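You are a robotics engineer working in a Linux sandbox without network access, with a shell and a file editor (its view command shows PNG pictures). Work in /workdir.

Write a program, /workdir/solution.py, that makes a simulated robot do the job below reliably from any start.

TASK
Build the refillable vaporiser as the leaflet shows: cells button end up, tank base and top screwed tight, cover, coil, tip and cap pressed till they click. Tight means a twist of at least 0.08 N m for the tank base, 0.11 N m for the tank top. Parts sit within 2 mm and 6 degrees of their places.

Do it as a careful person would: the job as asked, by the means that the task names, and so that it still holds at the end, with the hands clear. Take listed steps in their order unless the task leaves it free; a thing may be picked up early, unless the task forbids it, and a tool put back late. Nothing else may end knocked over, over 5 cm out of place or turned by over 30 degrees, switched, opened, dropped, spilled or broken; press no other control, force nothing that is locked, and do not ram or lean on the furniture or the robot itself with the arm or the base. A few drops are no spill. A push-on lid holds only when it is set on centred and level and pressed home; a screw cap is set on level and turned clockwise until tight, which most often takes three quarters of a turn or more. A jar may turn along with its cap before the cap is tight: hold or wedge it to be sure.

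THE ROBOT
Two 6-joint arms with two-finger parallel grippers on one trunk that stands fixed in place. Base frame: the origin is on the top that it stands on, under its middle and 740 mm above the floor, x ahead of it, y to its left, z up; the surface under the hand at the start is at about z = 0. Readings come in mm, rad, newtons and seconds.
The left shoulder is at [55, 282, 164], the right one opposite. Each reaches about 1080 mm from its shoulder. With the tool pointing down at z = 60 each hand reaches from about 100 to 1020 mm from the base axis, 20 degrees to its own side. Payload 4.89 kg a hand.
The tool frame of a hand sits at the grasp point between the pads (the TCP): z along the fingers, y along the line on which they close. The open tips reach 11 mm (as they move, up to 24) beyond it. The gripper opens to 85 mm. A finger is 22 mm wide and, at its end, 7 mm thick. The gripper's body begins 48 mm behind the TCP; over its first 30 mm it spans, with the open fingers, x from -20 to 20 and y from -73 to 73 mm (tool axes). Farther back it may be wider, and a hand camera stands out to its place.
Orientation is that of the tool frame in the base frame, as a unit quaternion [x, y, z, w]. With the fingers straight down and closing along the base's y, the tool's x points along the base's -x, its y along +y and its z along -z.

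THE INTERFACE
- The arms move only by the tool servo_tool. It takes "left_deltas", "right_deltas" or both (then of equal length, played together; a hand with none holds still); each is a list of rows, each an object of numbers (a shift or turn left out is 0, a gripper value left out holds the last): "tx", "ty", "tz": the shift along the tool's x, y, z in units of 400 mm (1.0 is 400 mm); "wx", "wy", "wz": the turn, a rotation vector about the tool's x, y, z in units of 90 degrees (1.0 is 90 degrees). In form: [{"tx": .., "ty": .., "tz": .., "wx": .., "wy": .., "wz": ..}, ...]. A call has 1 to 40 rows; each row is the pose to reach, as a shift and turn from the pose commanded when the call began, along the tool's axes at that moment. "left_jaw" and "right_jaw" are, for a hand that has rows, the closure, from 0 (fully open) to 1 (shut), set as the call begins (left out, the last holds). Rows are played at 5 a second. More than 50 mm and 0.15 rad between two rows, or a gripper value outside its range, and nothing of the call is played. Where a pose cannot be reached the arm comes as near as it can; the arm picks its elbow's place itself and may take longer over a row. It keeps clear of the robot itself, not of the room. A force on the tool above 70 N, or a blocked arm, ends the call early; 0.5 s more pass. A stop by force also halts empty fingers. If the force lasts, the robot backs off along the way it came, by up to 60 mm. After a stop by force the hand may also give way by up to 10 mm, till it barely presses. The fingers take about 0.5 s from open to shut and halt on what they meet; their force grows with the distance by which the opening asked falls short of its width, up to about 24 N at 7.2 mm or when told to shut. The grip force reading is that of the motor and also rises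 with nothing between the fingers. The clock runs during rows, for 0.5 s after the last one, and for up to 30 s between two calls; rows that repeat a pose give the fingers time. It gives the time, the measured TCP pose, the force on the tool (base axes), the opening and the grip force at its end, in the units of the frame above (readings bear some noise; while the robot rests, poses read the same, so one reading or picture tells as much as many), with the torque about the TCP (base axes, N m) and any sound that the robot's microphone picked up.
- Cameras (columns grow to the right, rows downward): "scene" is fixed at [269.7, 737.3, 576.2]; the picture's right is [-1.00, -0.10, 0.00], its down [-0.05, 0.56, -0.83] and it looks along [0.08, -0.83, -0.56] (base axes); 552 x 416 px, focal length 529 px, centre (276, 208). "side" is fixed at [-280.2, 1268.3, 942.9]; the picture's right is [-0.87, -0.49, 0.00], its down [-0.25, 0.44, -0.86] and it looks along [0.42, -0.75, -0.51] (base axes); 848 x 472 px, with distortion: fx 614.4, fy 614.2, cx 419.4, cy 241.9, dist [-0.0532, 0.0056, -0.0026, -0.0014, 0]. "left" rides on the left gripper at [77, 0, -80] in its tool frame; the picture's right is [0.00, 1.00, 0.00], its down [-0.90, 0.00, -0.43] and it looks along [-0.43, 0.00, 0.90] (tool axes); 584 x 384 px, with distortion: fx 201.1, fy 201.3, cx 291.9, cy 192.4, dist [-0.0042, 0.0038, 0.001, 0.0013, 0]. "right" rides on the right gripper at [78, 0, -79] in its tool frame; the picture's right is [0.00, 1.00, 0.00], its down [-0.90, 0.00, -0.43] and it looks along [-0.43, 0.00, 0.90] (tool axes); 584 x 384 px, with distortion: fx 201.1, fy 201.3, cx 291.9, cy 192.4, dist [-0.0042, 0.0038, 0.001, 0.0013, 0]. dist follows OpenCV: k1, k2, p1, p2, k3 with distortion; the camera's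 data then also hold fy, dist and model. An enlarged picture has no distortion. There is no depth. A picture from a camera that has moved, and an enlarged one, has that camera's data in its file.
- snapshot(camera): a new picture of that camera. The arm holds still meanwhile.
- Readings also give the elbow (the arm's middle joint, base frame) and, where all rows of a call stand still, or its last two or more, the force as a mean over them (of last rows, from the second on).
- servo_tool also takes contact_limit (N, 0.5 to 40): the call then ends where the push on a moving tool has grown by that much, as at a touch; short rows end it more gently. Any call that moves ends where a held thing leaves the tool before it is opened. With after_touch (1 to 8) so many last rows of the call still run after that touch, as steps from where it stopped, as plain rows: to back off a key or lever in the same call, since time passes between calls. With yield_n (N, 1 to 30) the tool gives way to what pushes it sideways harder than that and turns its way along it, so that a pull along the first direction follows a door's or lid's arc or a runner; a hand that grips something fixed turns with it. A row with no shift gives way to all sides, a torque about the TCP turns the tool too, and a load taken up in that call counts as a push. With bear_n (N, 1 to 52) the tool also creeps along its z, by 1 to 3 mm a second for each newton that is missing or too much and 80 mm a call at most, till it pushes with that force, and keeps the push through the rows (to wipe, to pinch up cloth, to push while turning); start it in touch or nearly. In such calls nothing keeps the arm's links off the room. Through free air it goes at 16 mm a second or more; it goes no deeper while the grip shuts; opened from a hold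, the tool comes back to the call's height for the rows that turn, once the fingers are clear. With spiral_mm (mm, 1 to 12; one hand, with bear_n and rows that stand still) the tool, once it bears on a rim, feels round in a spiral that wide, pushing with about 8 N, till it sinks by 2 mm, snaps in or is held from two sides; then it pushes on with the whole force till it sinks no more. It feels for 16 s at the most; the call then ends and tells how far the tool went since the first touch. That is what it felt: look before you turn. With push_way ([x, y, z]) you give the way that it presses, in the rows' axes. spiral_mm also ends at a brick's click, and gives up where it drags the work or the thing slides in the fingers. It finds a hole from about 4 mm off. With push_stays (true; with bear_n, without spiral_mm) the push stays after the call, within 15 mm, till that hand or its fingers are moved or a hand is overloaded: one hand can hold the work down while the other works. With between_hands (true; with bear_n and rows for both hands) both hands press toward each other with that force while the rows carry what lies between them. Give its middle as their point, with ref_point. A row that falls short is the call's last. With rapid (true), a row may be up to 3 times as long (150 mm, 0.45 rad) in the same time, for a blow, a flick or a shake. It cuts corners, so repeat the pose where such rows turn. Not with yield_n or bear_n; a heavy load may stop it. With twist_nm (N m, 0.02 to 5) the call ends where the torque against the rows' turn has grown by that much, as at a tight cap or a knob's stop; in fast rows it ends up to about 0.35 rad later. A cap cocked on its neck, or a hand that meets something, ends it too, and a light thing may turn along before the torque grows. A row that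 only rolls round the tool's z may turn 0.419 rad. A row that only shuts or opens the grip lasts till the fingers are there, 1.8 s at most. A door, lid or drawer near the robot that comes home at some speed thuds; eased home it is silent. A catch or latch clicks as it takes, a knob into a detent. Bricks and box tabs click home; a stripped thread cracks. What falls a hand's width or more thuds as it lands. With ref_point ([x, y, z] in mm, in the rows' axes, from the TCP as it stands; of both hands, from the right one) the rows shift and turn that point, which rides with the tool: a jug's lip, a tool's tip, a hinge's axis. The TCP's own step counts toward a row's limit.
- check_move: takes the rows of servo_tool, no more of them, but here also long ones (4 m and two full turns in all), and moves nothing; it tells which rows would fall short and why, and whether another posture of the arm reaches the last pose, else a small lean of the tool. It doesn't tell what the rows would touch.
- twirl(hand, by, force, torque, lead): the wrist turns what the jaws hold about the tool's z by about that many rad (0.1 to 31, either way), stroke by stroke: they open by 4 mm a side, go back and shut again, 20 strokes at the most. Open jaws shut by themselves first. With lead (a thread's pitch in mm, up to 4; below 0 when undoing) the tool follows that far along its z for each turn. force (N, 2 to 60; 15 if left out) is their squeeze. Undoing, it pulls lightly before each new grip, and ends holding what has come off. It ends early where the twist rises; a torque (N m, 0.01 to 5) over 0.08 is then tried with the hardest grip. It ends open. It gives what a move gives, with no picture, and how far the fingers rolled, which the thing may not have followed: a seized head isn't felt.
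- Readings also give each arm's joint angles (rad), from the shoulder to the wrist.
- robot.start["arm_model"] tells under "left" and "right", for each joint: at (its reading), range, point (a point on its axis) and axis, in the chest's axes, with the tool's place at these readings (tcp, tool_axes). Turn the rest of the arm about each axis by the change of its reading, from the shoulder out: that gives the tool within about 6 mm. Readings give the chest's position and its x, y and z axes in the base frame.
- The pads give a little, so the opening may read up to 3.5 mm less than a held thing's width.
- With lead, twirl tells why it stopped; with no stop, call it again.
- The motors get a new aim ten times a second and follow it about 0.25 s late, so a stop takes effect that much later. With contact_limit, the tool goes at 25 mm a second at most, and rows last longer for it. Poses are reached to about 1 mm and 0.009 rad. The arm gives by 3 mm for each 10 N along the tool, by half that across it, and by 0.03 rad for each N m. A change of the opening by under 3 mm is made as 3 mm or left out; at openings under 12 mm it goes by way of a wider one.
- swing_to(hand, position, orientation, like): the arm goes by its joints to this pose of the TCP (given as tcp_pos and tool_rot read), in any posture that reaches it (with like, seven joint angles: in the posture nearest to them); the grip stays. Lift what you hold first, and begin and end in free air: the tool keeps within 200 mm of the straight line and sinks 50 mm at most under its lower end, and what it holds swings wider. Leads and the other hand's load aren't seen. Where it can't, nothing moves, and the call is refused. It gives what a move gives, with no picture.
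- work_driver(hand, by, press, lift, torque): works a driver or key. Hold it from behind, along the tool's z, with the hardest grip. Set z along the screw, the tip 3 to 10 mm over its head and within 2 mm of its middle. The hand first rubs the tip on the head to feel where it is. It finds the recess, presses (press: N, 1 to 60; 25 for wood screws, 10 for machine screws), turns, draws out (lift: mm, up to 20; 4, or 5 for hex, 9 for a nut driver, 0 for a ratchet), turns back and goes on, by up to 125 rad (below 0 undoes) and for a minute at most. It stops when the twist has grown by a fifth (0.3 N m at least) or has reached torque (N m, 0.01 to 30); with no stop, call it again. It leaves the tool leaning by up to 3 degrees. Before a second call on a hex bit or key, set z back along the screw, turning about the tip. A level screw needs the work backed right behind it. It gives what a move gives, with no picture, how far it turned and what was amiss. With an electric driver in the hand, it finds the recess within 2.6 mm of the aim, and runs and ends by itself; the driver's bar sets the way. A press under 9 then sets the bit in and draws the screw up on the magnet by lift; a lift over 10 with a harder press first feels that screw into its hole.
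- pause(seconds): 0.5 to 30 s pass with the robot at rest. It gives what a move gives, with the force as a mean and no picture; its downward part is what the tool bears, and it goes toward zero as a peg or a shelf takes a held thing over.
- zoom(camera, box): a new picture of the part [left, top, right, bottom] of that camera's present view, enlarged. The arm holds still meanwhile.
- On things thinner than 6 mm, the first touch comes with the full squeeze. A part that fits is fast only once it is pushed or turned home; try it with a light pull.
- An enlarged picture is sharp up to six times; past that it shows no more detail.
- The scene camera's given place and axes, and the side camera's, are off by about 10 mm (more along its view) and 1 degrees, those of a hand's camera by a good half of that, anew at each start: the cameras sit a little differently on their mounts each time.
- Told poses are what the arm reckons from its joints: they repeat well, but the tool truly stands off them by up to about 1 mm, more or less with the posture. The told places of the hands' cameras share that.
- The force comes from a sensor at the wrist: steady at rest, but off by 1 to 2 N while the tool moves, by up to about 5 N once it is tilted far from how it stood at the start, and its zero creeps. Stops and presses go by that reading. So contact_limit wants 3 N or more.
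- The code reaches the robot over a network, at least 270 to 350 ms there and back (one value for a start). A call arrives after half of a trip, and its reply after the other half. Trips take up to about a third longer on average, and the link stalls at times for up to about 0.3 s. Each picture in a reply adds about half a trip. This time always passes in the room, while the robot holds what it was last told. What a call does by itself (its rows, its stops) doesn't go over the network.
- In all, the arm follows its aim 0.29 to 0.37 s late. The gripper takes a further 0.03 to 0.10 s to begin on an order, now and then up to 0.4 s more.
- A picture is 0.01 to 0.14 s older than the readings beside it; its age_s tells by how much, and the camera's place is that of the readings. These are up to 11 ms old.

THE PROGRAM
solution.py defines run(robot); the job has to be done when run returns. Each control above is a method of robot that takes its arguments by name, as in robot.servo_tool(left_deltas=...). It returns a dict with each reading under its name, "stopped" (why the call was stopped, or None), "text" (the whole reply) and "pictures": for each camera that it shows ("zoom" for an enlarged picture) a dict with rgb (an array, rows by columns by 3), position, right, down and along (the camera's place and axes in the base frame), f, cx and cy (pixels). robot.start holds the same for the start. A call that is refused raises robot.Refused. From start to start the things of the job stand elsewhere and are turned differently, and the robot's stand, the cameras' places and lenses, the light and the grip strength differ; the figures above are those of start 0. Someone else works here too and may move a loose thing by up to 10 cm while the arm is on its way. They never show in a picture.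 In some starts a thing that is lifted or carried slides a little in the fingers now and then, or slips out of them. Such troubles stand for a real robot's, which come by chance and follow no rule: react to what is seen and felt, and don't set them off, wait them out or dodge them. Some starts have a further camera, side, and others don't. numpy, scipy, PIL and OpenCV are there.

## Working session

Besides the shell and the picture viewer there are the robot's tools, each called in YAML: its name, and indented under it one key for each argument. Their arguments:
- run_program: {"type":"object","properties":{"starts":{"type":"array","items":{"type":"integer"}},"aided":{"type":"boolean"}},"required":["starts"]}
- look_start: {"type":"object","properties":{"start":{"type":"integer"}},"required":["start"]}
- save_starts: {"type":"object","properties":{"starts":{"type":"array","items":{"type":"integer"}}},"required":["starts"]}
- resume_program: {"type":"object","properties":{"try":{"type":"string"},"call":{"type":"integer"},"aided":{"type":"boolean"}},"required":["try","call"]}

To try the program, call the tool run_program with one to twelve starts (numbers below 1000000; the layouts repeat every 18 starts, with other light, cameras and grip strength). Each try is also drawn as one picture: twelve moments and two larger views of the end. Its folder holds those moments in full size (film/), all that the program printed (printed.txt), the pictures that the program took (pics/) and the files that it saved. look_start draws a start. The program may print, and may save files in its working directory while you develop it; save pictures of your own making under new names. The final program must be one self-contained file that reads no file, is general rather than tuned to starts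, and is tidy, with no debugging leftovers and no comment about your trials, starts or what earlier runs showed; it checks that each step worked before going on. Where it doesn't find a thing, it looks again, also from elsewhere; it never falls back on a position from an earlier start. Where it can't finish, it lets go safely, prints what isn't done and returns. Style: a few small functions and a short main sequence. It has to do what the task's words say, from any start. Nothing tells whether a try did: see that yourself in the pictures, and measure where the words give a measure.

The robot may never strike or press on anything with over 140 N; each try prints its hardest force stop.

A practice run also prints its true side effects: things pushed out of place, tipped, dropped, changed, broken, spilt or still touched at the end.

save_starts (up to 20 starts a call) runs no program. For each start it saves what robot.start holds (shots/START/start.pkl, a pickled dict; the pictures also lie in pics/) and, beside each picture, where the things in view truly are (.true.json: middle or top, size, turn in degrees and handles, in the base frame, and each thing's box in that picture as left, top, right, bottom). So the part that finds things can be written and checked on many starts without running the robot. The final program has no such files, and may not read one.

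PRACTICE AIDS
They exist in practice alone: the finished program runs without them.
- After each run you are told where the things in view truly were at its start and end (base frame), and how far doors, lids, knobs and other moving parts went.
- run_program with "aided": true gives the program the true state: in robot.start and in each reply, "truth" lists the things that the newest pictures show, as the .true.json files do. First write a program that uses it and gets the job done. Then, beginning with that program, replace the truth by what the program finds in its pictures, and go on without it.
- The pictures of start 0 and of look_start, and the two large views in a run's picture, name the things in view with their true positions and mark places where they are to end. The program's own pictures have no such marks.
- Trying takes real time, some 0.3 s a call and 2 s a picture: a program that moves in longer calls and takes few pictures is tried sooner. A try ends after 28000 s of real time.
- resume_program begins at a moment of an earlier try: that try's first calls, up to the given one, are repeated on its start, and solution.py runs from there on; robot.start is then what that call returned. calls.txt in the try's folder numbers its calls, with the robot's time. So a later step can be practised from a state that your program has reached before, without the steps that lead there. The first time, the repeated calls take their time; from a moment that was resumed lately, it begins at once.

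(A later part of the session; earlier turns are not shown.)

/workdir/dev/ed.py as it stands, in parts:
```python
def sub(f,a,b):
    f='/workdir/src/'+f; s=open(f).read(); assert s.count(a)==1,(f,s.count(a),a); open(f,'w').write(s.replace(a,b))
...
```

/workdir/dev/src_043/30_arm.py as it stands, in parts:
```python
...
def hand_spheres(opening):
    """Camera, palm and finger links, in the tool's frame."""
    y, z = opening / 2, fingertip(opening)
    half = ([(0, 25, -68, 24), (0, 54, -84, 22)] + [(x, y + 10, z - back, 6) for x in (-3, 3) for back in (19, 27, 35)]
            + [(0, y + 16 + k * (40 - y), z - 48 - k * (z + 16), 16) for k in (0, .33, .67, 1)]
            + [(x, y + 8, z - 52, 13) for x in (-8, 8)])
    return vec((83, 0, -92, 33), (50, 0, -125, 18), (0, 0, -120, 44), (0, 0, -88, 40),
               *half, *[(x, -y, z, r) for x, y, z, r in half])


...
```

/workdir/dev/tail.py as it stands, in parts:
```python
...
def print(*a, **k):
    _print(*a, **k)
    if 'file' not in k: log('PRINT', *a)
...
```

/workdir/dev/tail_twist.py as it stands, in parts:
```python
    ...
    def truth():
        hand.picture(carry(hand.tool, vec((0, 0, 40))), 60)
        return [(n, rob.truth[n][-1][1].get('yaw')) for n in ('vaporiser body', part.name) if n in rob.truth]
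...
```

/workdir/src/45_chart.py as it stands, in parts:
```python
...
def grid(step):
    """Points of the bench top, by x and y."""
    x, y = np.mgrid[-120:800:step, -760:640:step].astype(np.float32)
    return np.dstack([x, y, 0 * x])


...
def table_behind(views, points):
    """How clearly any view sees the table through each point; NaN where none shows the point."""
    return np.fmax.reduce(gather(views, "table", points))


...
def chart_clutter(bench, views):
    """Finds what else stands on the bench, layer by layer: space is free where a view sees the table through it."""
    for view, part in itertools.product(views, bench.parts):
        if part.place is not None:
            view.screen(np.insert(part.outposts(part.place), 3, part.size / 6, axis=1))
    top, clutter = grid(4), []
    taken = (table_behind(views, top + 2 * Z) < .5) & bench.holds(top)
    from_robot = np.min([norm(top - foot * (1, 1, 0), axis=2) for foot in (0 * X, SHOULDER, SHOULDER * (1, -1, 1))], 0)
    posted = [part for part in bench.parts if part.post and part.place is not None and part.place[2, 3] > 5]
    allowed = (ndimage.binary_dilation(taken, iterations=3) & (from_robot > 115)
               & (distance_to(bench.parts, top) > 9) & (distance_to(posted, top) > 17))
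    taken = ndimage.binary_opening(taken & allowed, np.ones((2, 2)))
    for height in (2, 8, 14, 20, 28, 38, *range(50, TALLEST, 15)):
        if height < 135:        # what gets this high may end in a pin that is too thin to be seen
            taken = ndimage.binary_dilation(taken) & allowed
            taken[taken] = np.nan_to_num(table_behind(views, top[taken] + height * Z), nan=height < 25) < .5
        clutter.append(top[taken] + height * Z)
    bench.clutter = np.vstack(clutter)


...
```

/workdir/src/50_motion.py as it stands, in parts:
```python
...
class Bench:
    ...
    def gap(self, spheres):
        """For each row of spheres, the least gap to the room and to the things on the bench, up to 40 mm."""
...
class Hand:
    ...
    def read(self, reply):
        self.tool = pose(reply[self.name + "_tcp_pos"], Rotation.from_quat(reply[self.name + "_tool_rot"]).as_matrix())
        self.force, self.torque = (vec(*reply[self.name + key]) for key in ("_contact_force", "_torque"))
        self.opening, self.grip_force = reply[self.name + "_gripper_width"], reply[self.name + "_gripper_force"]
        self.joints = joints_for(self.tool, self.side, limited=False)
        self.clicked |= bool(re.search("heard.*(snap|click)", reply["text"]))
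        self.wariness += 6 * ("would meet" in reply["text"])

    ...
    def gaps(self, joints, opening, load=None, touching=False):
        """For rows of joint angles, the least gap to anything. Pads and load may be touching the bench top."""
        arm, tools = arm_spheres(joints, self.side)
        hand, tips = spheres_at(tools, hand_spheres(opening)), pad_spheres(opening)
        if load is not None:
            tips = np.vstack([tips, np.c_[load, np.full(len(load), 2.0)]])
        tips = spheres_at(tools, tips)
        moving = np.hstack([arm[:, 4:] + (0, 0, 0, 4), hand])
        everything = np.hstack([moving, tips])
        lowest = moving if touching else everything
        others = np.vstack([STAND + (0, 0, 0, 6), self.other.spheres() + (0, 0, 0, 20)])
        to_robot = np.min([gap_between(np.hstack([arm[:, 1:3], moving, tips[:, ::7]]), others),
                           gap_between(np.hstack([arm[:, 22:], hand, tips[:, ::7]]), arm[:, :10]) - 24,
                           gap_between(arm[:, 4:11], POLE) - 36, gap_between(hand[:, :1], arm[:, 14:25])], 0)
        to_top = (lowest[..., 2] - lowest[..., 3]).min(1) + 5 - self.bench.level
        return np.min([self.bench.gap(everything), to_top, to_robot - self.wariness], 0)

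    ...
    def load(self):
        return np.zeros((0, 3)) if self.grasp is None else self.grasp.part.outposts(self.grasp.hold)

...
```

```bash
cd /workdir; cat src/40_vision.py; cat dev/q5.py; cat dev/c6.py; cat dev/p2.py; cat dev/lib.py; cat dev/build.sh
```

```text
# ------------------------------------------------------------------ pictures

LENS_LEAN = 25.5 * DEG
LOOKING_DISTANCE, LOOKING_OPENING = 215, 45
NOMINAL_MOUNT = pose((77, 0, -80), turn(-LENS_LEAN * Y) @ turn(np.pi / 2 * Z))
HUES = {"red": (-34, 16), "orange": (-4, 9), "yellow": (18, 11), "green": (125, 28)}     # degrees: middle, half width


def ramp(value, nothing, all_of_it):
    return np.clip((value - nothing) / (all_of_it - nothing), 0, 1)


def sample(image, pixels):
    flat = np.resize(pixels.astype(np.float32).reshape(-1, 2), (pixels.size // 2048 + 1, 1024, 2))
    values = cv2.remap(image, flat, None, cv2.INTER_LINEAR, borderMode=cv2.BORDER_REPLICATE)
    return values.reshape(-1, *image.shape[2:])[:pixels.size // 2].reshape(*pixels.shape[:-1], *image.shape[2:])


def tints(rgb):
    """How warm, how green and how light each pixel is. The first two don't change with the exposure."""
    red, green, blue = np.moveaxis(np.log(cv2.GaussianBlur(np.float32(rgb), (0, 0), 0.8) + 10), -1, 0)
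    return red - blue, green - (red + blue) / 2, (red + green + blue) / 3


def glass_maps(warm, green, light, table, table_tint, pixels_per_mm):
    """Glass shows where it faces up: a rim as a light ridge, a flank as a sheen that is lighter and paler than the table."""
    def over_table(values):
        return cv2.GaussianBlur(values, (0, 0), blur) - cv2.blur(table * values, wide) / (cv2.blur(table, wide) + 1e-3)
    blur = max(0.8, 0.5 * pixels_per_mm)
    wide, narrow, glint, fringe = ((int(mm * pixels_per_mm) | 1,) * 2 for mm in (60, 7, 3, 5))
    ridge = cv2.morphologyEx(cv2.GaussianBlur(light, (0, 0), blur), cv2.MORPH_TOPHAT, np.ones(narrow))
    bluish = np.uint8((warm / table_tint[0] > .4) & (abs(green - table_tint[1]) < .13))
    bluish = cv2.erode(cv2.morphologyEx(bluish, cv2.MORPH_CLOSE, np.ones(glint)), np.ones(glint))
    return {"glass": ramp(ridge, .025, .08) * (cv2.erode(table, np.ones(fringe)) > .3),
            "sheen": ramp(over_table(light), .04, .12) * ramp(over_table(warm), 0, .04) * bluish}


def colour_maps(rgb, table_tint, pixels_per_mm):
    """For each colour's name, how clearly each pixel shows it, from 0 to 1."""
    warm, green, light = tints(rgb)
    hue, vivid = np.arctan2(green, warm) / DEG, ramp(np.hypot(warm, green), .15, .3)
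    maps = {name: vivid * ramp(abs(hue - middle), half + 3, half - 3) for name, (middle, half) in HUES.items()}
    table = ramp(warm / table_tint[0], .5, .7) * ramp(abs(green - table_tint[1]), .16, .1) * ramp(light, 3.4, 3.7)
    grey = np.clip(1 - table - sum(maps.values()), 0, 1)
    lighter = light - np.percentile(light[table >= min(table.max(), .9)], 70)
    dark = np.maximum(grey * ramp(lighter, .3, .1), ramp(lighter, -.6, -.9) * (1 - maps["green"]) * (1 - maps["red"]))
    maps.update(glass_maps(warm, green, light, table, table_tint, pixels_per_mm), table=table, grey=grey, dark=dark)
    return {name: np.uint8(255 * values) for name, values in maps.items()}


class View:
    """A picture from a hand's camera, with the robot as it stood at that time."""

    def __init__(self, picture, hand):
        self.rgb, self.focal = np.asarray(picture["rgb"]), picture["f"]
        self.centre = vec(picture["cx"], picture["cy"]) - 0.5
        self.hand, self.tool, self.opening, self.grasp = hand, hand.tool, hand.opening, hand.grasp
        self.screens = np.vstack([hand.spheres(), hand.other.spheres(), STAND])
        self.size = vec(*self.rgb.shape[1::-1])
        self.blurs = {}

    @property
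    def camera(self):
        return self.tool @ self.hand.mount

    @cached_property
    def maps(self):
        return colour_maps(self.rgb, self.hand.bench.tint, self.focal / max(self.camera[2, 3], 200))

    @cached_property
    def unscreened(self):
        """A coarse mask of the pixels in which the robot doesn't show."""
        grid = np.moveaxis(np.mgrid[0:self.size[1]:4, 0:self.size[0]:4][::-1], 0, -1)
        rays = unit(np.dstack([(grid - self.centre) / self.focal, np.ones(grid.shape[:2])]))
        middles, radii = carry(inv(self.camera), self.screens[:, :3]), self.screens[:, 3] + 3
        outside = norm(middles, axis=1) > radii + 5
        limits = np.sqrt(norm(middles[outside], axis=1) ** 2 - radii[outside] ** 2)
        return np.float32((rays @ middles[outside].T < limits).all(-1))

    def screen(self, spheres=np.zeros((0, 4))):
        """Adds spheres through which it doesn't see, and has the mask drawn anew."""
        self.screens = np.vstack([self.screens, spheres])
        vars(self).pop("unscreened", None)

    def pixels(self, in_camera):
        return self.centre + self.focal * in_camera[..., :2] / np.maximum(in_camera[..., 2:], 1)

    def project(self, points):
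        return self.pixels(carry(inv(self.camera), points))

    def shows(self, pixels):
        return ((pixels > 1) & (pixels < self.size - 2)).all(-1)

    def shows_freely(self, pixels):
        return self.shows(pixels) & (sample(self.unscreened, pixels / 4) > .9)

    def share(self, colour, pixels):
        return sample(self.maps[colour], pixels) / np.float32(255)

    def colours(self, pixels, blur):
        if blur not in self.blurs:
            self.blurs[blur] = cv2.GaussianBlur(np.sqrt(self.rgb + np.float32(8)) * 20, (0, 0), blur)
        return sample(self.blurs[blur], pixels)

    def trace(self, pieces, in_camera):
        """The visible edge points of a shape, their pixels and their normals in the picture."""
        in_tool = self.hand.mount @ in_camera
        screens = [(block, in_tool) for block in finger_blocks(self.opening)]
        if self.grasp is not None and self.grasp.part.pieces is not pieces:
            screens += [(piece, inv(self.grasp.hold) @ in_tool) for piece in self.grasp.part.pieces]
        points, ways = outline(pieces, inv(in_camera)[:3, 3], screens)
        pixels = self.pixels(carry(in_camera, points))
        normals = unit(self.pixels(carry(in_camera, points + 0.1 * ways)) - pixels)[:, ::-1] * (1, -1)
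        return points, pixels, normals

    def nearest_edges(self, pixels, normals, reach):
        """How far along each normal the nearest clear edge lies, and how clear it is (0 to 1)."""
        steps = np.arange(-reach - 1, reach + 1.1, 0.5)
        rays = pixels[:, None] + normals[:, None] * steps[:, None]
        profile = sum(self.colours(rays + k * normals[:, None, ::-1] * (1, -1), 1.0) for k in (-1.5, 0, 1.5)) / 3
        slope = norm(profile[:, 2:] - profile[:, :-2], axis=2)
        before, at, after, steps = slope[:, :-2], slope[:, 1:-1], slope[:, 2:], steps[2:-2]
        clear = ((at >= before) & (at > after)) * at ** 2 / (at ** 2 + 9)
        best = np.arange(len(at)), np.argmax(clear * at ** 0.25 * np.exp(-(steps / reach) ** 2), 1)
        finer = 0.25 * (after - before)[best] / np.maximum((2 * at - before - after)[best], 1e-6)
        return steps[best[1]] + np.clip(finer, -.25, .25), clear[best] * self.shows(pixels)


# ------------------------------------------------------------ fitting shapes

class Sight:
    """How a part at about a given pose should show in a view. It rates stacks of poses near that one, from 0 to 1."""

    def __init__(self, view, part, T):
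        self.view, self.part, self.in_camera = view, part, inv(view.camera) @ T
        self.colour = "sheen" if part.colour == "glass" and T[2, 2] < .9 else part.colour

    @cached_property
    def edges(self):
        points, _, normals = self.view.trace(self.part.pieces, self.in_camera)
        return thinned(points, 120), thinned(normals, 120)

    @cached_property
    def looks(self):
        return self.part.looks(inv(self.in_camera)[:3, 3], self.colour)

    def pixels(self, points, poses):
        poses = inv(self.view.camera) @ poses
        return self.view.pixels(points @ poses[:, :3, :3].transpose(0, 2, 1) + poses[:, None, :3, 3])

    def rate_edges(self, poses, grain):
        points, normals = self.edges
        if len(points) < 10:
            return np.zeros(len(poses))
        pixels = self.pixels(points, poses)
        blur = max(1.0, round(0.5 * grain * self.view.focal / norm(self.in_camera[:3, 3])))
        across, along = (norm(self.view.colours(pixels + way * blur, blur) - self.view.colours(pixels - way * blur, blur), axis=-1)
                         for way in (normals, normals[:, ::-1] * (1, -1)))
        return (np.maximum(across - along, 0) / (across + 6) * self.view.shows(pixels)).mean(1)

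    def rate_colours(self, poses):
        def share(colour, points):
            return self.view.share(colour, self.pixels(points, poses)).mean(1)
        groups, beside = self.looks
        if not groups or not len(beside):
            return np.zeros(len(poses))
        logs = [np.log(share(colour, points) + .02) for colour, _, points in groups]
        within = np.exp(np.average(logs, 0, [weight for _, weight, _ in groups]))
        return within * (1 - share(self.colour, beside))


def around(T, pivot, reach, count, turns=(0,), axes=(X, Y)):
    """A stack of poses near T: shifted within reach along two axes, and turned about the third."""
    steps = np.linspace(-reach, reach, count)
    shifts = np.zeros((count * count, 4, 4))
    shifts[:, :3, 3] = vec(*itertools.product(steps, steps)) @ vec(*axes)
    return np.vstack([turned(T, angle * np.cross(*axes), carry(T, pivot)) + shifts for angle in turns])


def search(views, part, T, reach, turning=0.0, by_colour=True, axes=(X, Y)):
    """The pose near T, in the plane of two axes, at which the part's edges and colours fit best, and its rating."""
    sights = [Sight(view, part, T) for view in views]
    while reach > 0.4:
        poses = around(T, part.middle, reach, 7, np.unique(np.linspace(-turning, turning, 5)), axes)
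        ratings = np.mean([sight.rate_edges(poses, reach / 3) * (sight.rate_colours(poses) if by_colour else 1)
                           for sight in sights], 0)
        T, reach, turning = poses[ratings.argmax()], reach / 2.5, turning / 2.5
    return T, ratings.max()


def nudged(T, change, pivot=np.zeros(3)):
    """T after a shift and a turn (three numbers each, in the outer axes) about one of its own points."""
    return shifted(turned(T, change[3:6], carry(T, pivot)), change[:3])


def fit(views, part, guess, leeway, frame=np.eye(4), lowest=-1, pivot=None):
    """Lays the part's edges, from a height upward, on those of the pictures, within a leeway along the frame's axes.
    Returns its pose, and the share of its edges that the pictures bear out."""
    def placed(x):
        return frame @ nudged(inv(frame) @ guess, x * leeway, part.middle if pivot is None else pivot)

    def misfit(x):
        rows, T = [x], placed(x)
        for view, points, edges, normals, clear in matches:
            miss = ((view.project(carry(T, points)) - edges) * normals).sum(1)
            rows.append(clear * miss / np.sqrt((1 + abs(miss)) * len(miss) / 150))
        return np.concatenate(rows)
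    x = np.zeros(6)
    for reach in (6, 4, 2.5, 2):
        matches, borne = [], [[0]]
        for view in views:
            traced = view.trace(part.pieces, inv(view.camera) @ placed(x))
            points, pixels, normals = (rows[traced[0][:, 2] > lowest] for rows in traced)
            if len(points) > 10:
                offsets, clear = view.nearest_edges(pixels, normals, reach)
                matches.append((view, points, pixels + normals * offsets[:, None], normals, clear))
                borne.append(clear * (abs(offsets) < 1.3))
        x = least_squares(misfit, x, max_nfev=8).x
    return placed(x), np.concatenate(borne).mean()


def views_of(views, point, radius):
    """The views that show a ball round the point most nearly."""
    rim = point + radius * np.vstack([np.eye(3), -np.eye(3)])
    whole = [view for view in views if view.shows_freely(view.project(rim)).sum() >= 5]
    return sorted(whole, key=lambda view: norm(view.camera[:3, 3] - point))[:4]


def identify(views, part, spots, reach):
    """The ways in which the part may rest near one of the spots, with their ratings, best first."""
    guesses = []
    for spot in spots:
        chosen = views_of(views, vec(*spot[:2], part.height / 2), part.size / 2)
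        for T in part.rests(spot) if chosen else ():
            poses = around(T, part.middle, reach, int(np.clip(reach * 12 / part.size, 7, 17)) | 1)
            ratings = np.mean([Sight(view, part, T).rate_colours(poses) for view in chosen], 0)
            guesses.append((ratings.max() * len(chosen) / (len(chosen) + .7), poses[ratings.argmax()], chosen))
    guesses.sort(key=lambda guess: -guess[0])
    found, tried, axis = [], [], 2 if part.round else 0
    for first, T, chosen in guesses:
        alike = any(norm((T - S)[:2, 3]) < part.size / 2 and abs(T - S)[2].max() < .01 and T[:3, axis] @ S[:3, axis] > .9
                    for S in tried)
        if first > guesses[0][0] / 2.5 and not alike and len(tried) < 40:
            tried.append(T)
            upright = abs(T[2, 2]) > .99 and part.round
            T, rating = search(chosen, part, T, 3 + part.size / 12, 0 if upright else min(.3, 10 / part.size))
            doubts = sum(norm(T[:2, 3] - spot[:2]) < 20 for spot in part.mistaken) + 0.4 * (T[2, 2] < .99)
            found.append((T, rating * 0.6 ** doubts * len(chosen) / (len(chosen) + .7)))
    return sorted(found, key=lambda pair: -pair[1]) or [(None, 0.0)]


def calibrate(hand, views, part, spot):
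    """Finds how the camera sits on the hand, from where the views see the middle of a part that stands near the spot.
    Returns the part's pose and the number of views that agree on it."""
    def misfit(x, height):
        hand.mount = nudged(NOMINAL_MOUNT, x[:6] * vec(5, 5, 6, .01, .01, .01))
        misses = [(view.project(x[6:]) - pixel) / view.focal * 1e5 / norm(view.camera[:3, 3] - x[6:]) for view, pixel in seen]
        return np.r_[x[:6], np.ravel(misses) / np.sqrt(1 + np.ravel(misses) ** 2 / 8), (x[8] - height[0]) / height[1]]
    seen = []
    for view in views:
        T, rating = identify([view], part, [spot], 20)[0]
        if rating > .1:
            seen.append((view, view.project(carry(fit([view], part, T, vec(3, 3, 10, 0, 0, 0), view.camera)[0], part.middle))))
    x = least_squares(misfit, np.r_[np.zeros(6), spot[:2], 10], args=[(10, 30)]).x
    T = min(part.rests(x[6:]), key=lambda T: abs(carry(T, part.middle)[2] - x[8]))
    result = least_squares(misfit, x, args=[(carry(T, part.middle)[2], .3)])
    misses = misfit(result.x, (0, 1))[6:-1].reshape(-1, 2)
    for view in views:
        view.screen()
    return shifted(T, (result.x[6:] - x[6:]) * (1, 1, 0)), (norm(misses, axis=1) < 1.6).sum()


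exec(open('/workdir/dev/lib.py').read())
sys.path.insert(0,'dev')
from sheet import sheet
fs=sorted(glob.glob('runs/047_start0/pics/*zoom.png')); ims=[]
for f,q in zip(fs,([0.001, 1.0, -0.001, 0.0],[-0.706, 0.708, 0.0, -0.001],[0.0, 1.0, -0.001, 0.0],[0.708, 0.707, -0.001, 0.0])):
    d=json.load(open(f[:-3]+'json')); im=cv2.resize(cv2.imread(f),None,fx=1.5,fy=1.5,interpolation=cv2.INTER_CUBIC)
    T=pose((300.9,151.7,159.5),Rotation.from_quat(q).as_matrix()); S=np.vstack([spheres_at(T[None],hand_spheres(85))[0],arm_spheres(joints_for(T,1,False),1)[0][0,-3:]])
    for s in S:
        p=s[:3]-d['position']; z=p@d['along']; u,v=d['cx']+d['f']*(p@d['right'])/z,d['cy']+d['f']*(p@d['down'])/z
        if s[3]>17: cv2.circle(im,(int(u*1.5),int(v*1.5)),int(1.5*d['f']*s[3]/z),(0,255,255),1)
    ims.append(im)
sheet(ims,range(4),'/tmp/a.png',2,1)
# re-chart clutter with cached places, draw
exec(open('/workdir/dev/lib.py').read())
ims=[]
for k in map(int,sys.argv[1:]):
    b,L,R,V,T=dataset(k); S=V['survey']; d=pickle.load(open(f'/workdir/dev/scene{k}.pkl','rb')); b.parts=make_kit(); L.mount=d['mount']
    for p in b.parts: p.place=d['places'][p.name]
    b.tint=table_tint(S); chart_room(b,S); chart_clutter(b,S+V['cal3'])
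    d['bench']={a:getattr(b,a) for a in d['bench']}; pickle.dump(d,open(f'/workdir/dev/scene{k}.pkl','wb'))
    im=np.full((400,620,3),255,np.uint8); P=lambda x,y:(int((600-y)/2),int((720-x)/2))
    for x,y,z in b.clutter: cv2.circle(im,P(x,y),1,cv2.applyColorMap(np.uint8([[z*1.35]]),cv2.COLORMAP_JET)[0,0].tolist(),-1)
    for y,x in zip(b.rows,b.board_edge): cv2.circle(im,P(min(x,900),y),1,(0,0,0),-1)
    cv2.rectangle(im,P(b.back_wall,640),P(b.front_edge,b.right_wall),(0,160,0),1)
    for t in T.get('leaflet',[]):
        c=vec(*t['centre']); Rz=turn(t['yaw']*DEG*Z); q=[P(*(c+Rz@vec(u*210,v*96.5,0))[:2]) for u,v in((1,1),(1,-1),(-1,-1),(-1,1))]; cv2.polylines(im,[np.array(q)],1,(0,0,255))
    for p in b.parts:
        for q in carry(p.place,p.skin): im[P(*q[:2])[::-1]]=(255,0,255)
    cv2.putText(im,str(k),(5,390),0,.6,(0,0,0)); ims.append(im)
cv2.imwrite(f'/workdir/pics/m{sys.argv[1]}.png',np.vstack([np.hstack(ims[i:i+3]) for i in range(0,len(ims),3)]))
exec(open('/workdir/dev/lib.py').read())
import time
for k in map(int,sys.argv[1:]):
    b,L,R=scene(k); t0=time.time(); out=[]; body=b.parts[0]
    st=pickle.load(open(f'/workdir/shots/{k}/start.pkl','rb')); b0=Bench(make_kit()); b0.rebuild(); R0.start=st; l,r=Hand(R0,'left',b0),Hand(R0,'right',b0); l.other,r.other=r,l
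    for h in (l,r): h.joints=joints_for(shifted(h.tool,max(360-h.tool[2,3],0)*Z),h.side,False)
    pass
    b.rebuild([body]); w=workable(L,body.place,4)
    for p in list(b.parts):
        if p is body and w: continue
        try:
            for i in range(4):
                b.rebuild([p]); lookouts(L,carry(p.place,p.middle),0); g=choose_grasp(L,p,False)
                if g.for_building: break
                T=g.landing; p.place=T@g.hold; out.append("%s %s %.0f>%.0f"%(p.name.split()[-1],p.place[:2,3].round().astype(int).tolist(),np.degrees(np.arcsin(-g.tool[2,0])),g.pitch/DEG))
                if p is body: break
            if p is not body:
                S=seat_pose(L,body,p)
                if p.twist: out.append('roll %.1f %.1f'%free_roll(L,S))
        except Setback as e: out.append('FAIL '+str(e))
        if p is not body: body.absorb(p); b.parts.remove(p)
    print(k,round(time.time()-t0),' | '.join(out),flush=True)
import glob,pickle,sys
exec(''.join(open(f).read() for f in sorted(glob.glob('/workdir/src/*.py'))))
np.set_printoptions(precision=2, suppress=True, linewidth=200)
class FakeHand:
    def __init__(s,d): s.tool,s.mount,s.opening,s.name=d['tool'],d['mount'],d['opening'],d['hand']
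def load(run):
    P=pickle.load(open(f'/workdir/runs/{run}/pics.pkl','rb')); V={}
    for k,d in P.items():
        v=View(d,FakeHand(d)); v.items=d.get('items'); v.key=k; V[int(k.split('_')[0])]=v
    return V
def overlay(view,items,scale=2):
    im=cv2.resize(view.rgb[:,:,::-1],None,fx=scale,fy=scale,interpolation=cv2.INTER_CUBIC)
    for pieces,T in items:
        for q in view.trace(pieces,inv(view.camera)@T)[1]:
            cv2.circle(im,tuple(np.round((q+.5)*scale-.5).astype(int).tolist()),1,(255,0,255),-1)
    return im
def profile(views,T,rmax,z0,z1,res=.1):
    """edge energy of circles (r,z) about T's axis: geometric mean over views"""
    rs=np.arange(0,rmax,res); zs=np.arange(z0,z1,res); a=circle(90); out=[]
    for v in views:
        m=np.zeros((len(zs),len(rs)))
        for i,z in enumerate(zs):
            P=np.stack([rs[:,None]*np.cos(a),rs[:,None]*np.sin(a),np.full((len(rs),len(a)),z)],-1)
            px=v.project(carry(T,P)); n=unit(np.roll(px,-1,1)-np.roll(px,1,1))[...,::-1]*(1,-1)
            g=norm(v.colours(px+n*.7,1.0)-v.colours(px-n*.7,1.0),axis=-1); t=norm(v.colours(px+n[...,::-1]*(.7,-.7),1.0)-v.colours(px-n[...,::-1]*(.7,-.7),1.0),axis=-1)
            m[i]=(np.maximum(g-2*t,0)/(g+4)*v.shows(px)).mean(1)
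        out.append(m)
    m=np.mean(out,0)
    pk=(m==ndimage.maximum_filter(m,7))&(m>.08)
    L=sorted([(round(zs[i],1),round(rs[j],1),round(m[i,j],2)) for i,j in zip(*np.nonzero(pk)) if rs[j]>1.5],key=lambda t:-t[2])[:24]
    return m,sorted(L)
class R0:
    start={'text':'','pictures':{n:dict(rgb=np.zeros((384,584,3)),f=201.1,cx=292,cy=192) for n in('left','right')}}
for n in('left','right'):
    R0.start.update({n+'_tcp_pos':[400,0,300],n+'_tool_rot':[0,1,0,0],n+'_contact_force':[0,0,0],n+'_torque':[0,0,0],n+'_gripper_width':85,n+'_gripper_force':0})
def fake():
    b=Bench(make_kit()); b.rebuild(); L,R=Hand(R0,'left',b),Hand(R0,'right',b); L.other,R.other=R,L; L.joints=ASIDE; R.joints=PARKED; return b,L,R
import json
RUNS=sorted(glob.glob('/workdir/runs/019_*')+glob.glob('/workdir/runs/020_*'))
def dataset(k):
    b,L,R=fake(); R.joints=ASIDE; run=RUNS[k]; P=pickle.load(open(run+'/pics.pkl','rb')); out={}
    for key,d in P.items():
        L.tool=d['tool']; L.opening=d['opening']; L.joints=joints_for(L.tool,1,False)
        v=View(d,L); v.key=key; out.setdefault(key.split('_')[1].split()[0],[]).append(v)
    T={}
    for t in json.load(open(run+'/truth.json')):
        if not any(norm(vec(*t['centre'])-u['centre'])<4 for u in T.get(t['name'],[])): T.setdefault(t['name'],[]).append(t)
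    return b,L,R,out,T
TRUTH_NAME = {'body': 'vaporiser body', 'first cell': 'battery cell', 'second cell': 'battery cell', 'cover': 'cell cover', 'coil': 'heating coil', 'tube': 'tank tube'}
def truth_of(T,p): return T[TRUTH_NAME.get(p.name,p.name)][-1 if p.name=='second cell' else 0]
def scene(k):
    b,L,R=fake(); d=pickle.load(open(f'/workdir/dev/scene{k}.pkl','rb')); b.parts=make_kit(); vars(b).update(d['bench']); b.level=0; L.mount=d['mount']
    for p in b.parts: p.place=d['places'][p.name]
    return b,L,R
def loadrun(name):
    d=glob.glob(f'/workdir/runs/{name}*')[0]; M=pickle.load(open(d+'/meta.pkl','rb')); b,L,R=fake(); V={}
    fits=[m for m in M if 'fit' in m]; L.mount=fits[0]['mount'] if fits else NOMINAL_MOUNT
    files=sorted(glob.glob(d+'/pics/*_zoom.png'),key=lambda f:int(f.split('/')[-1].split('_')[0]))
    class Lazy(dict):
        def __missing__(s,n):
            m=metas[n]; L.tool,L.opening,L.joints,R.joints=m['tool'],m['opening'],m['joints'],m['other']
            v=View(dict(m,rgb=cv2.imread(files[V.ns.index(n)])[:,:,::-1]),L); v.n=n; s[n]=v; return v
    metas={m['n']:m for m in M if 'n' in m}; V=Lazy(); V.ns=sorted(metas)
    assert len(files)==len(V.ns),(len(files),len(V.ns))
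    b.tint=table_tint([V[n] for n in V.ns[:20]])
    return b,L,V,fits
def built(upto):
    body,*parts=make_kit()
    for p in parts[:upto]: body.absorb(p)
    return body
def part_named(n): return next(p for p in make_kit() if p.name==n)
#!/bin/bash
# dev/build.sh [final]
cd /workdir
if [ "$1" = final ]; then cat src/*.py > solution.py; else
(cat src/*.py; echo; echo "DEV_WRAPPED = [n for n in 'find_parts tune_camera inspect sight_seat still_there seen_off sight_hold take put_down lay slip_in tamp screw tighten fasten recover make_room'.split() if n in globals()]"; cat dev/tail.py) > solution.py; fi
python -c "import ast;ast.parse(open('solution.py').read())" && wc -l solution.py
```

```bash
cd /workdir; cp -r src dev/src_047; cat dev/ed.py; python - <<'E'
exec(open('dev/ed.py').read())
sub('src/30_arm.py','''    """Camera, palm and finger links, in the tool's frame."""''','''    """Camera, housing, palm and finger links, in the tool's frame."""''')
sub('src/30_arm.py','''    half = ([(0, 25, -68, 24), (0, 54, -84, 22)] + [(x''','''    half = ([(0, 25, -68, 24), (0, 54, -84, 22), (-44, 6, -96, 18), (-44, 6, -119, 18)]
            + [(x''')
E
sed -n 60,80p src/30_arm.py; python dev/q5.py
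```

```text
def sub(f,a,b):
    f='/workdir/src/'+f; s=open(f).read(); assert s.count(a)==1,(f,s.count(a),a); open(f,'w').write(s.replace(a,b))
def func(f,name,new):
    import re
    f='/workdir/src/'+f; s=open(f).read()
    m=re.search(r'^def '+name+r'\(.*?(?=\n\n\n|\Z)',s,re.S|re.M); assert m,name
    open(f,'w').write(s[:m.start()]+new.strip('\n')+s[m.end():]+('' if s[m.end():] else '\n'))
                 for x in (-7.5, -2.5, 2.5, 7.5) for side in (-1, 1) for back in (3.5, 9, 15, 24, 33)])


def hand_spheres(opening):
    """Camera, palm and finger links, in the tool's frame."""
    y, z = opening / 2, fingertip(opening)
    half = ([(0, 25, -68, 24), (0, 54, -84, 22)] + [(x, y + 10, z - back, 6) for x in (-3, 3) for back in (19, 27, 35)]
            + [(0, y + 16 + k * (40 - y), z - 48 - k * (z + 16), 16) for k in (0, .33, .67, 1)]
            + [(x, y + 8, z - 52, 13) for x in (-8, 8)])
    return vec((83, 0, -92, 33), (50, 0, -125, 18), (0, 0, -120, 44), (0, 0, -88, 40),
               *half, *[(x, -y, z, r) for x, y, z, r in half])


def finger_blocks(opening):
    y, z = opening / 2, fingertip(opening)
    return [Block((-11.5, low, -60), (11.5, low + 12, z + .5)) for low in (y - .3, -y - 11.7)]


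def spheres_at(tools, spheres):
    places = np.einsum("nij,kj->nki", tools[:, :3, :3], spheres[:, :3]) + tools[:, None, :3, 3]
    return np.dstack([places, np.broadcast_to(spheres[:, 3], places.shape[:2])])Traceback (most recent call last):
  File "<stdin>", line 2, in <module>
  File "<string>", line 2, in sub
FileNotFoundError: [Errno 2] No such file or directory: '/workdir/src/src/30_arm.py'
```

```bash
cd /workdir; python - <<'E'
exec(open('dev/ed.py').read())
sub('30_arm.py','''    """Camera, palm and finger links, in the tool's frame."""''','''    """Camera, palm, housing and finger links, in the tool's frame."""''')
sub('30_arm.py','''    half = ([(0, 25, -68, 24), (0, 54, -84, 22)] + [(x''','''    half = ([(0, 25, -68, 24), (0, 54, -84, 22), (-44, 6, -96, 18), (-44, 6, -119, 18)]
            + [(x''')
E
python dev/q5.py
```

```text
(no output)
```

View /tmp/a.png

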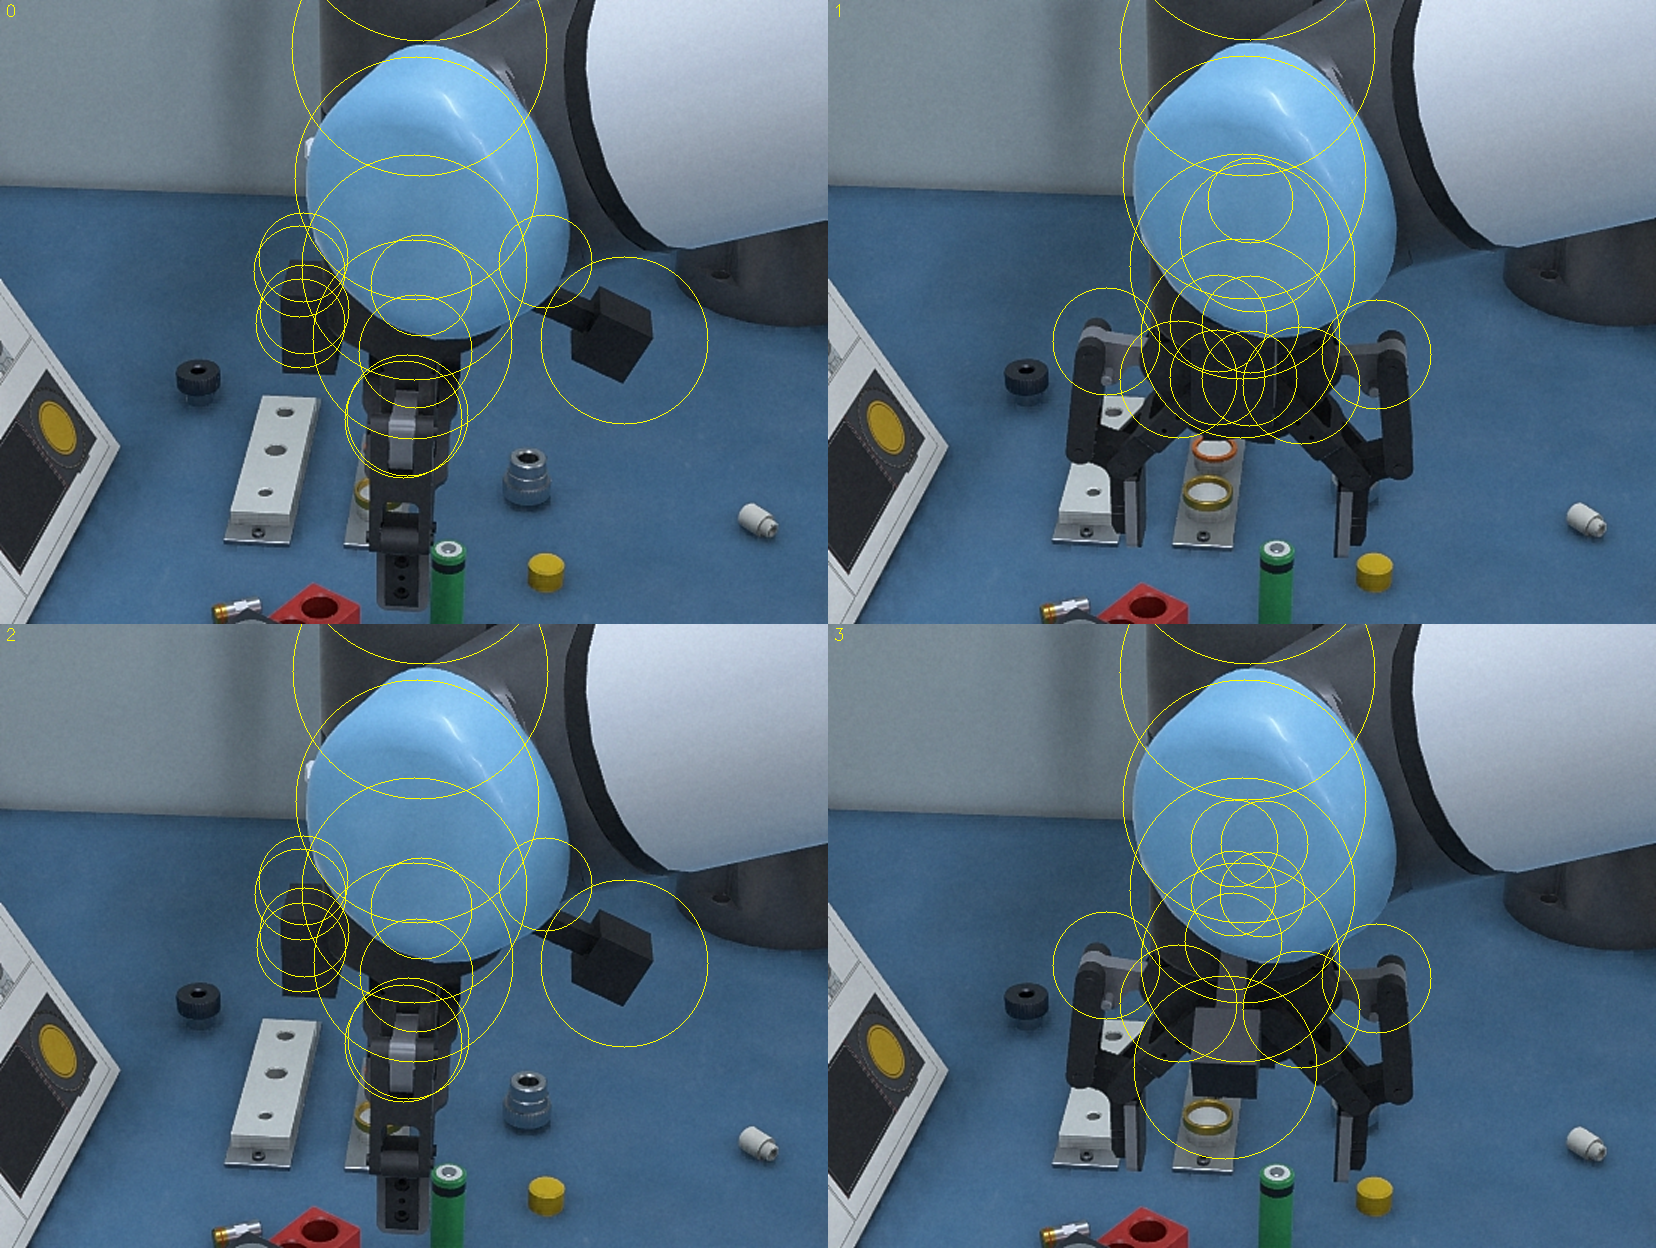

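```bash
cd /workdir; mkdir -p dev/scenes_047; cp dev/scene*.pkl dev/scenes_047/; python - <<'E'
exec(open('dev/ed.py').read())
sub('30_arm.py','(-44, 6, -96, 18), (-44, 6, -119, 18)','(-44, 6, -93, 18), (-44, 6, -117, 18)')
sub('50_motion.py','''        moving = np.hstack([arm[:, 4:] + (0, 0, 0, 4), hand])
        everything = np.hstack([moving, tips])
        lowest = moving if touching else everything
''','''        moving = np.hstack([arm[:, 4:] + (0, 0, 0, 4), hand])
        lowest = np.hstack([moving[:, 7:]] + [tips] * (not touching))
''')
sub('50_motion.py','''        return np.min([self.bench.gap(everything), to_top, to_robot - self.wariness], 0)''','''        to_things = self.bench.gap(np.hstack([arm[:, 4:22] + (0, 0, 0, 14), moving[:, 18:], tips]))
        return np.min([to_things, to_top, to_robot - self.wariness], 0)''')
E
python dev/c6.py 12 17 7 9 16 2; cp pics/m12.png /tmp/old.png; grep -n "leant\|hardest" runs/044_*66*/log.txt | head; ls runs | tail -15
```

```text
635:   #467 t954 l7 contact=4 p 390.3 249.1 44 F 0.2 -2.1 1.5 Tz 0.15 w 29.7 34.4 the left forearm leant on something, up to 103 N | stops so far: 1 | stopped in row 5 the arm was blocked (forearm on something ou
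636:   #468 t956 l2 jaw=42 p 390 249.1 43.6 F -0.5 -1.8 1.1 Tz 0.06 w 42.5 0.1 the left forearm leant on something, up to 107 N | stops so far: 1
043_start47
043_start51
043_start52
043_start53
044_start56
044_start58
044_start59
044_start61
044_start63
044_start66
044_start70
044_start71
045_start61
046_start61
047_start0
```

View /tmp/old.png

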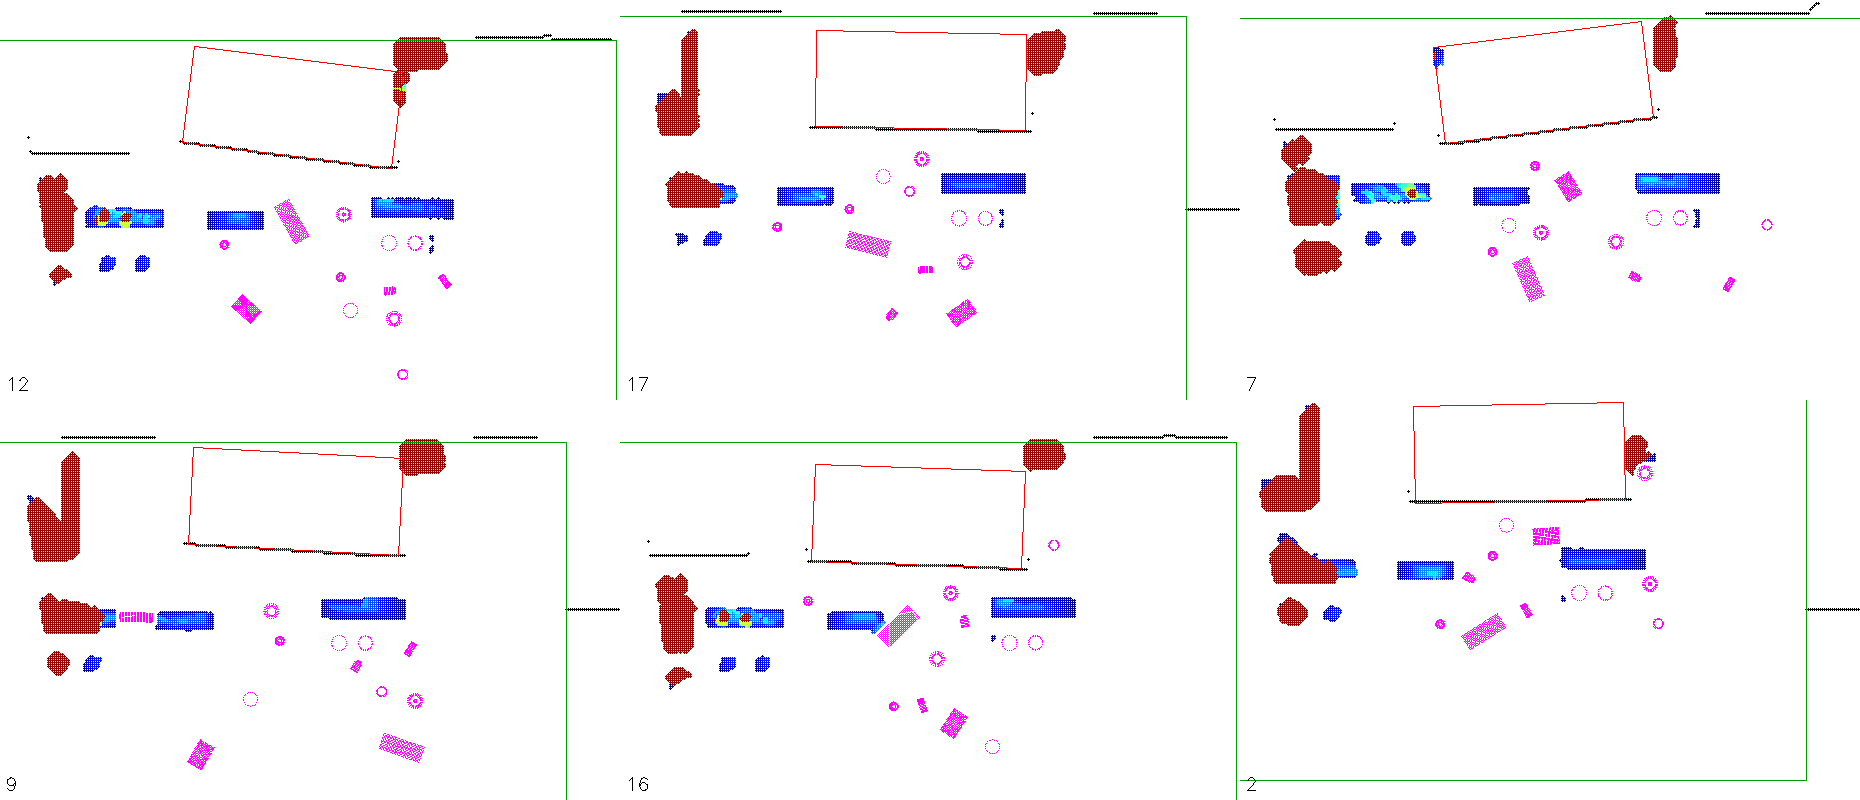

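```bash
cd /workdir; python - <<'E'
exec(open('dev/ed.py').read())
sub('45_chart.py','''    for height in (2, 8, 14, 20, 28, 38, *range(50, TALLEST, 15)):
        if height < 135:        # what gets this high may end in a pin that is too thin to be seen
            taken = ndimage.binary_dilation(taken) & allowed
''','''    for height in (2, 8, 14, 20, 28, 38, *range(50, TALLEST, 10)):
        if height < 135:        # what gets this high may end in a pin that is too thin to be seen
            taken = (ndimage.binary_dilation(taken) | (height > 60)) & allowed      # a head may stand on a thin stem
''')
E
python dev/c6.py 12 17 7 9 16 2; python - <<'E'
import json,glob
for t in json.load(open(glob.glob('/workdir/runs/019_*')[0]+'/truth.json')): 
    if t['centre'][1]>150: print(t['name'],t['centre'],t['size'])
E
```

```text
battery cell [327.0, 284.0, 33.0] [18.0, 18.0, 65.0]
cell cover [447.0, 291.0, 8.0] [51.0, 32.0, 16.0]
dosing plunger [384.0, 406.0, 63.0] [22.0, 22.0, 114.0]
dosing plunger [384.0, 450.0, 63.0] [22.0, 22.0, 114.0]
dosing plunger [384.0, 494.0, 63.0] [22.0, 22.0, 114.0]
thumb nut [294.0, 415.0, 9.0] [28.0, 28.0, 17.0]
```

View /workdir/pics/m12.png

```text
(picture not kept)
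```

```bash
cd /workdir; python - <<'E'
exec(open('dev/ed.py').read())
sub('45_chart.py','''            taken = (ndimage.binary_dilation(taken) | (height > 60)) & allowed      # a head may stand on a thin stem
            taken[taken] = np.nan_to_num(table_behind(views, top[taken] + height * Z), nan=height < 25) < .5
''','''            taken = (ndimage.binary_dilation(taken) | stems) & allowed
            taken[taken] = np.nan_to_num(table_behind(views, top[taken] + height * Z), nan=height < 25) < .5
        if height == 50:        # and what gets this high may be a thin stem with a head
            stems = ndimage.binary_dilation(taken, iterations=4)
''')
sub('45_chart.py','''    top, clutter = grid(4), []
''','''    top, clutter, stems = grid(4), [], False
''')
E
sed -n 56,76p src/45_chart.py; python dev/c6.py 12 17 7 9 16 2 0 1 3 4 5 6
```

```text
    for view, part in itertools.product(views, bench.parts):
        if part.place is not None:
            view.screen(np.insert(part.outposts(part.place), 3, part.size / 6, axis=1))
    top, clutter, stems = grid(4), [], False
    taken = (table_behind(views, top + 2 * Z) < .5) & bench.holds(top)
    from_robot = np.min([norm(top - foot * (1, 1, 0), axis=2) for foot in (0 * X, SHOULDER, SHOULDER * (1, -1, 1))], 0)
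    posted = [part for part in bench.parts if part.post and part.place is not None and part.place[2, 3] > 5]
    allowed = (ndimage.binary_dilation(taken, iterations=3) & (from_robot > 115)
               & (distance_to(bench.parts, top) > 9) & (distance_to(posted, top) > 17))
    taken = ndimage.binary_opening(taken & allowed, np.ones((2, 2)))
    for height in (2, 8, 14, 20, 28, 38, *range(50, TALLEST, 10)):
        if height < 135:        # what gets this high may end in a pin that is too thin to be seen
            taken = (ndimage.binary_dilation(taken) | stems) & allowed
            taken[taken] = np.nan_to_num(table_behind(views, top[taken] + height * Z), nan=height < 25) < .5
        if height == 50:        # and what gets this high may be a thin stem with a head
            stems = ndimage.binary_dilation(taken, iterations=4)
        clutter.append(top[taken] + height * Z)
    bench.clutter = np.vstack(clutter)


def likely_spots(bench, views, part, colour):
Still running in the background as job /tmp/bash_jobs.1000/2f792088c3e6 (pid 11883).
```

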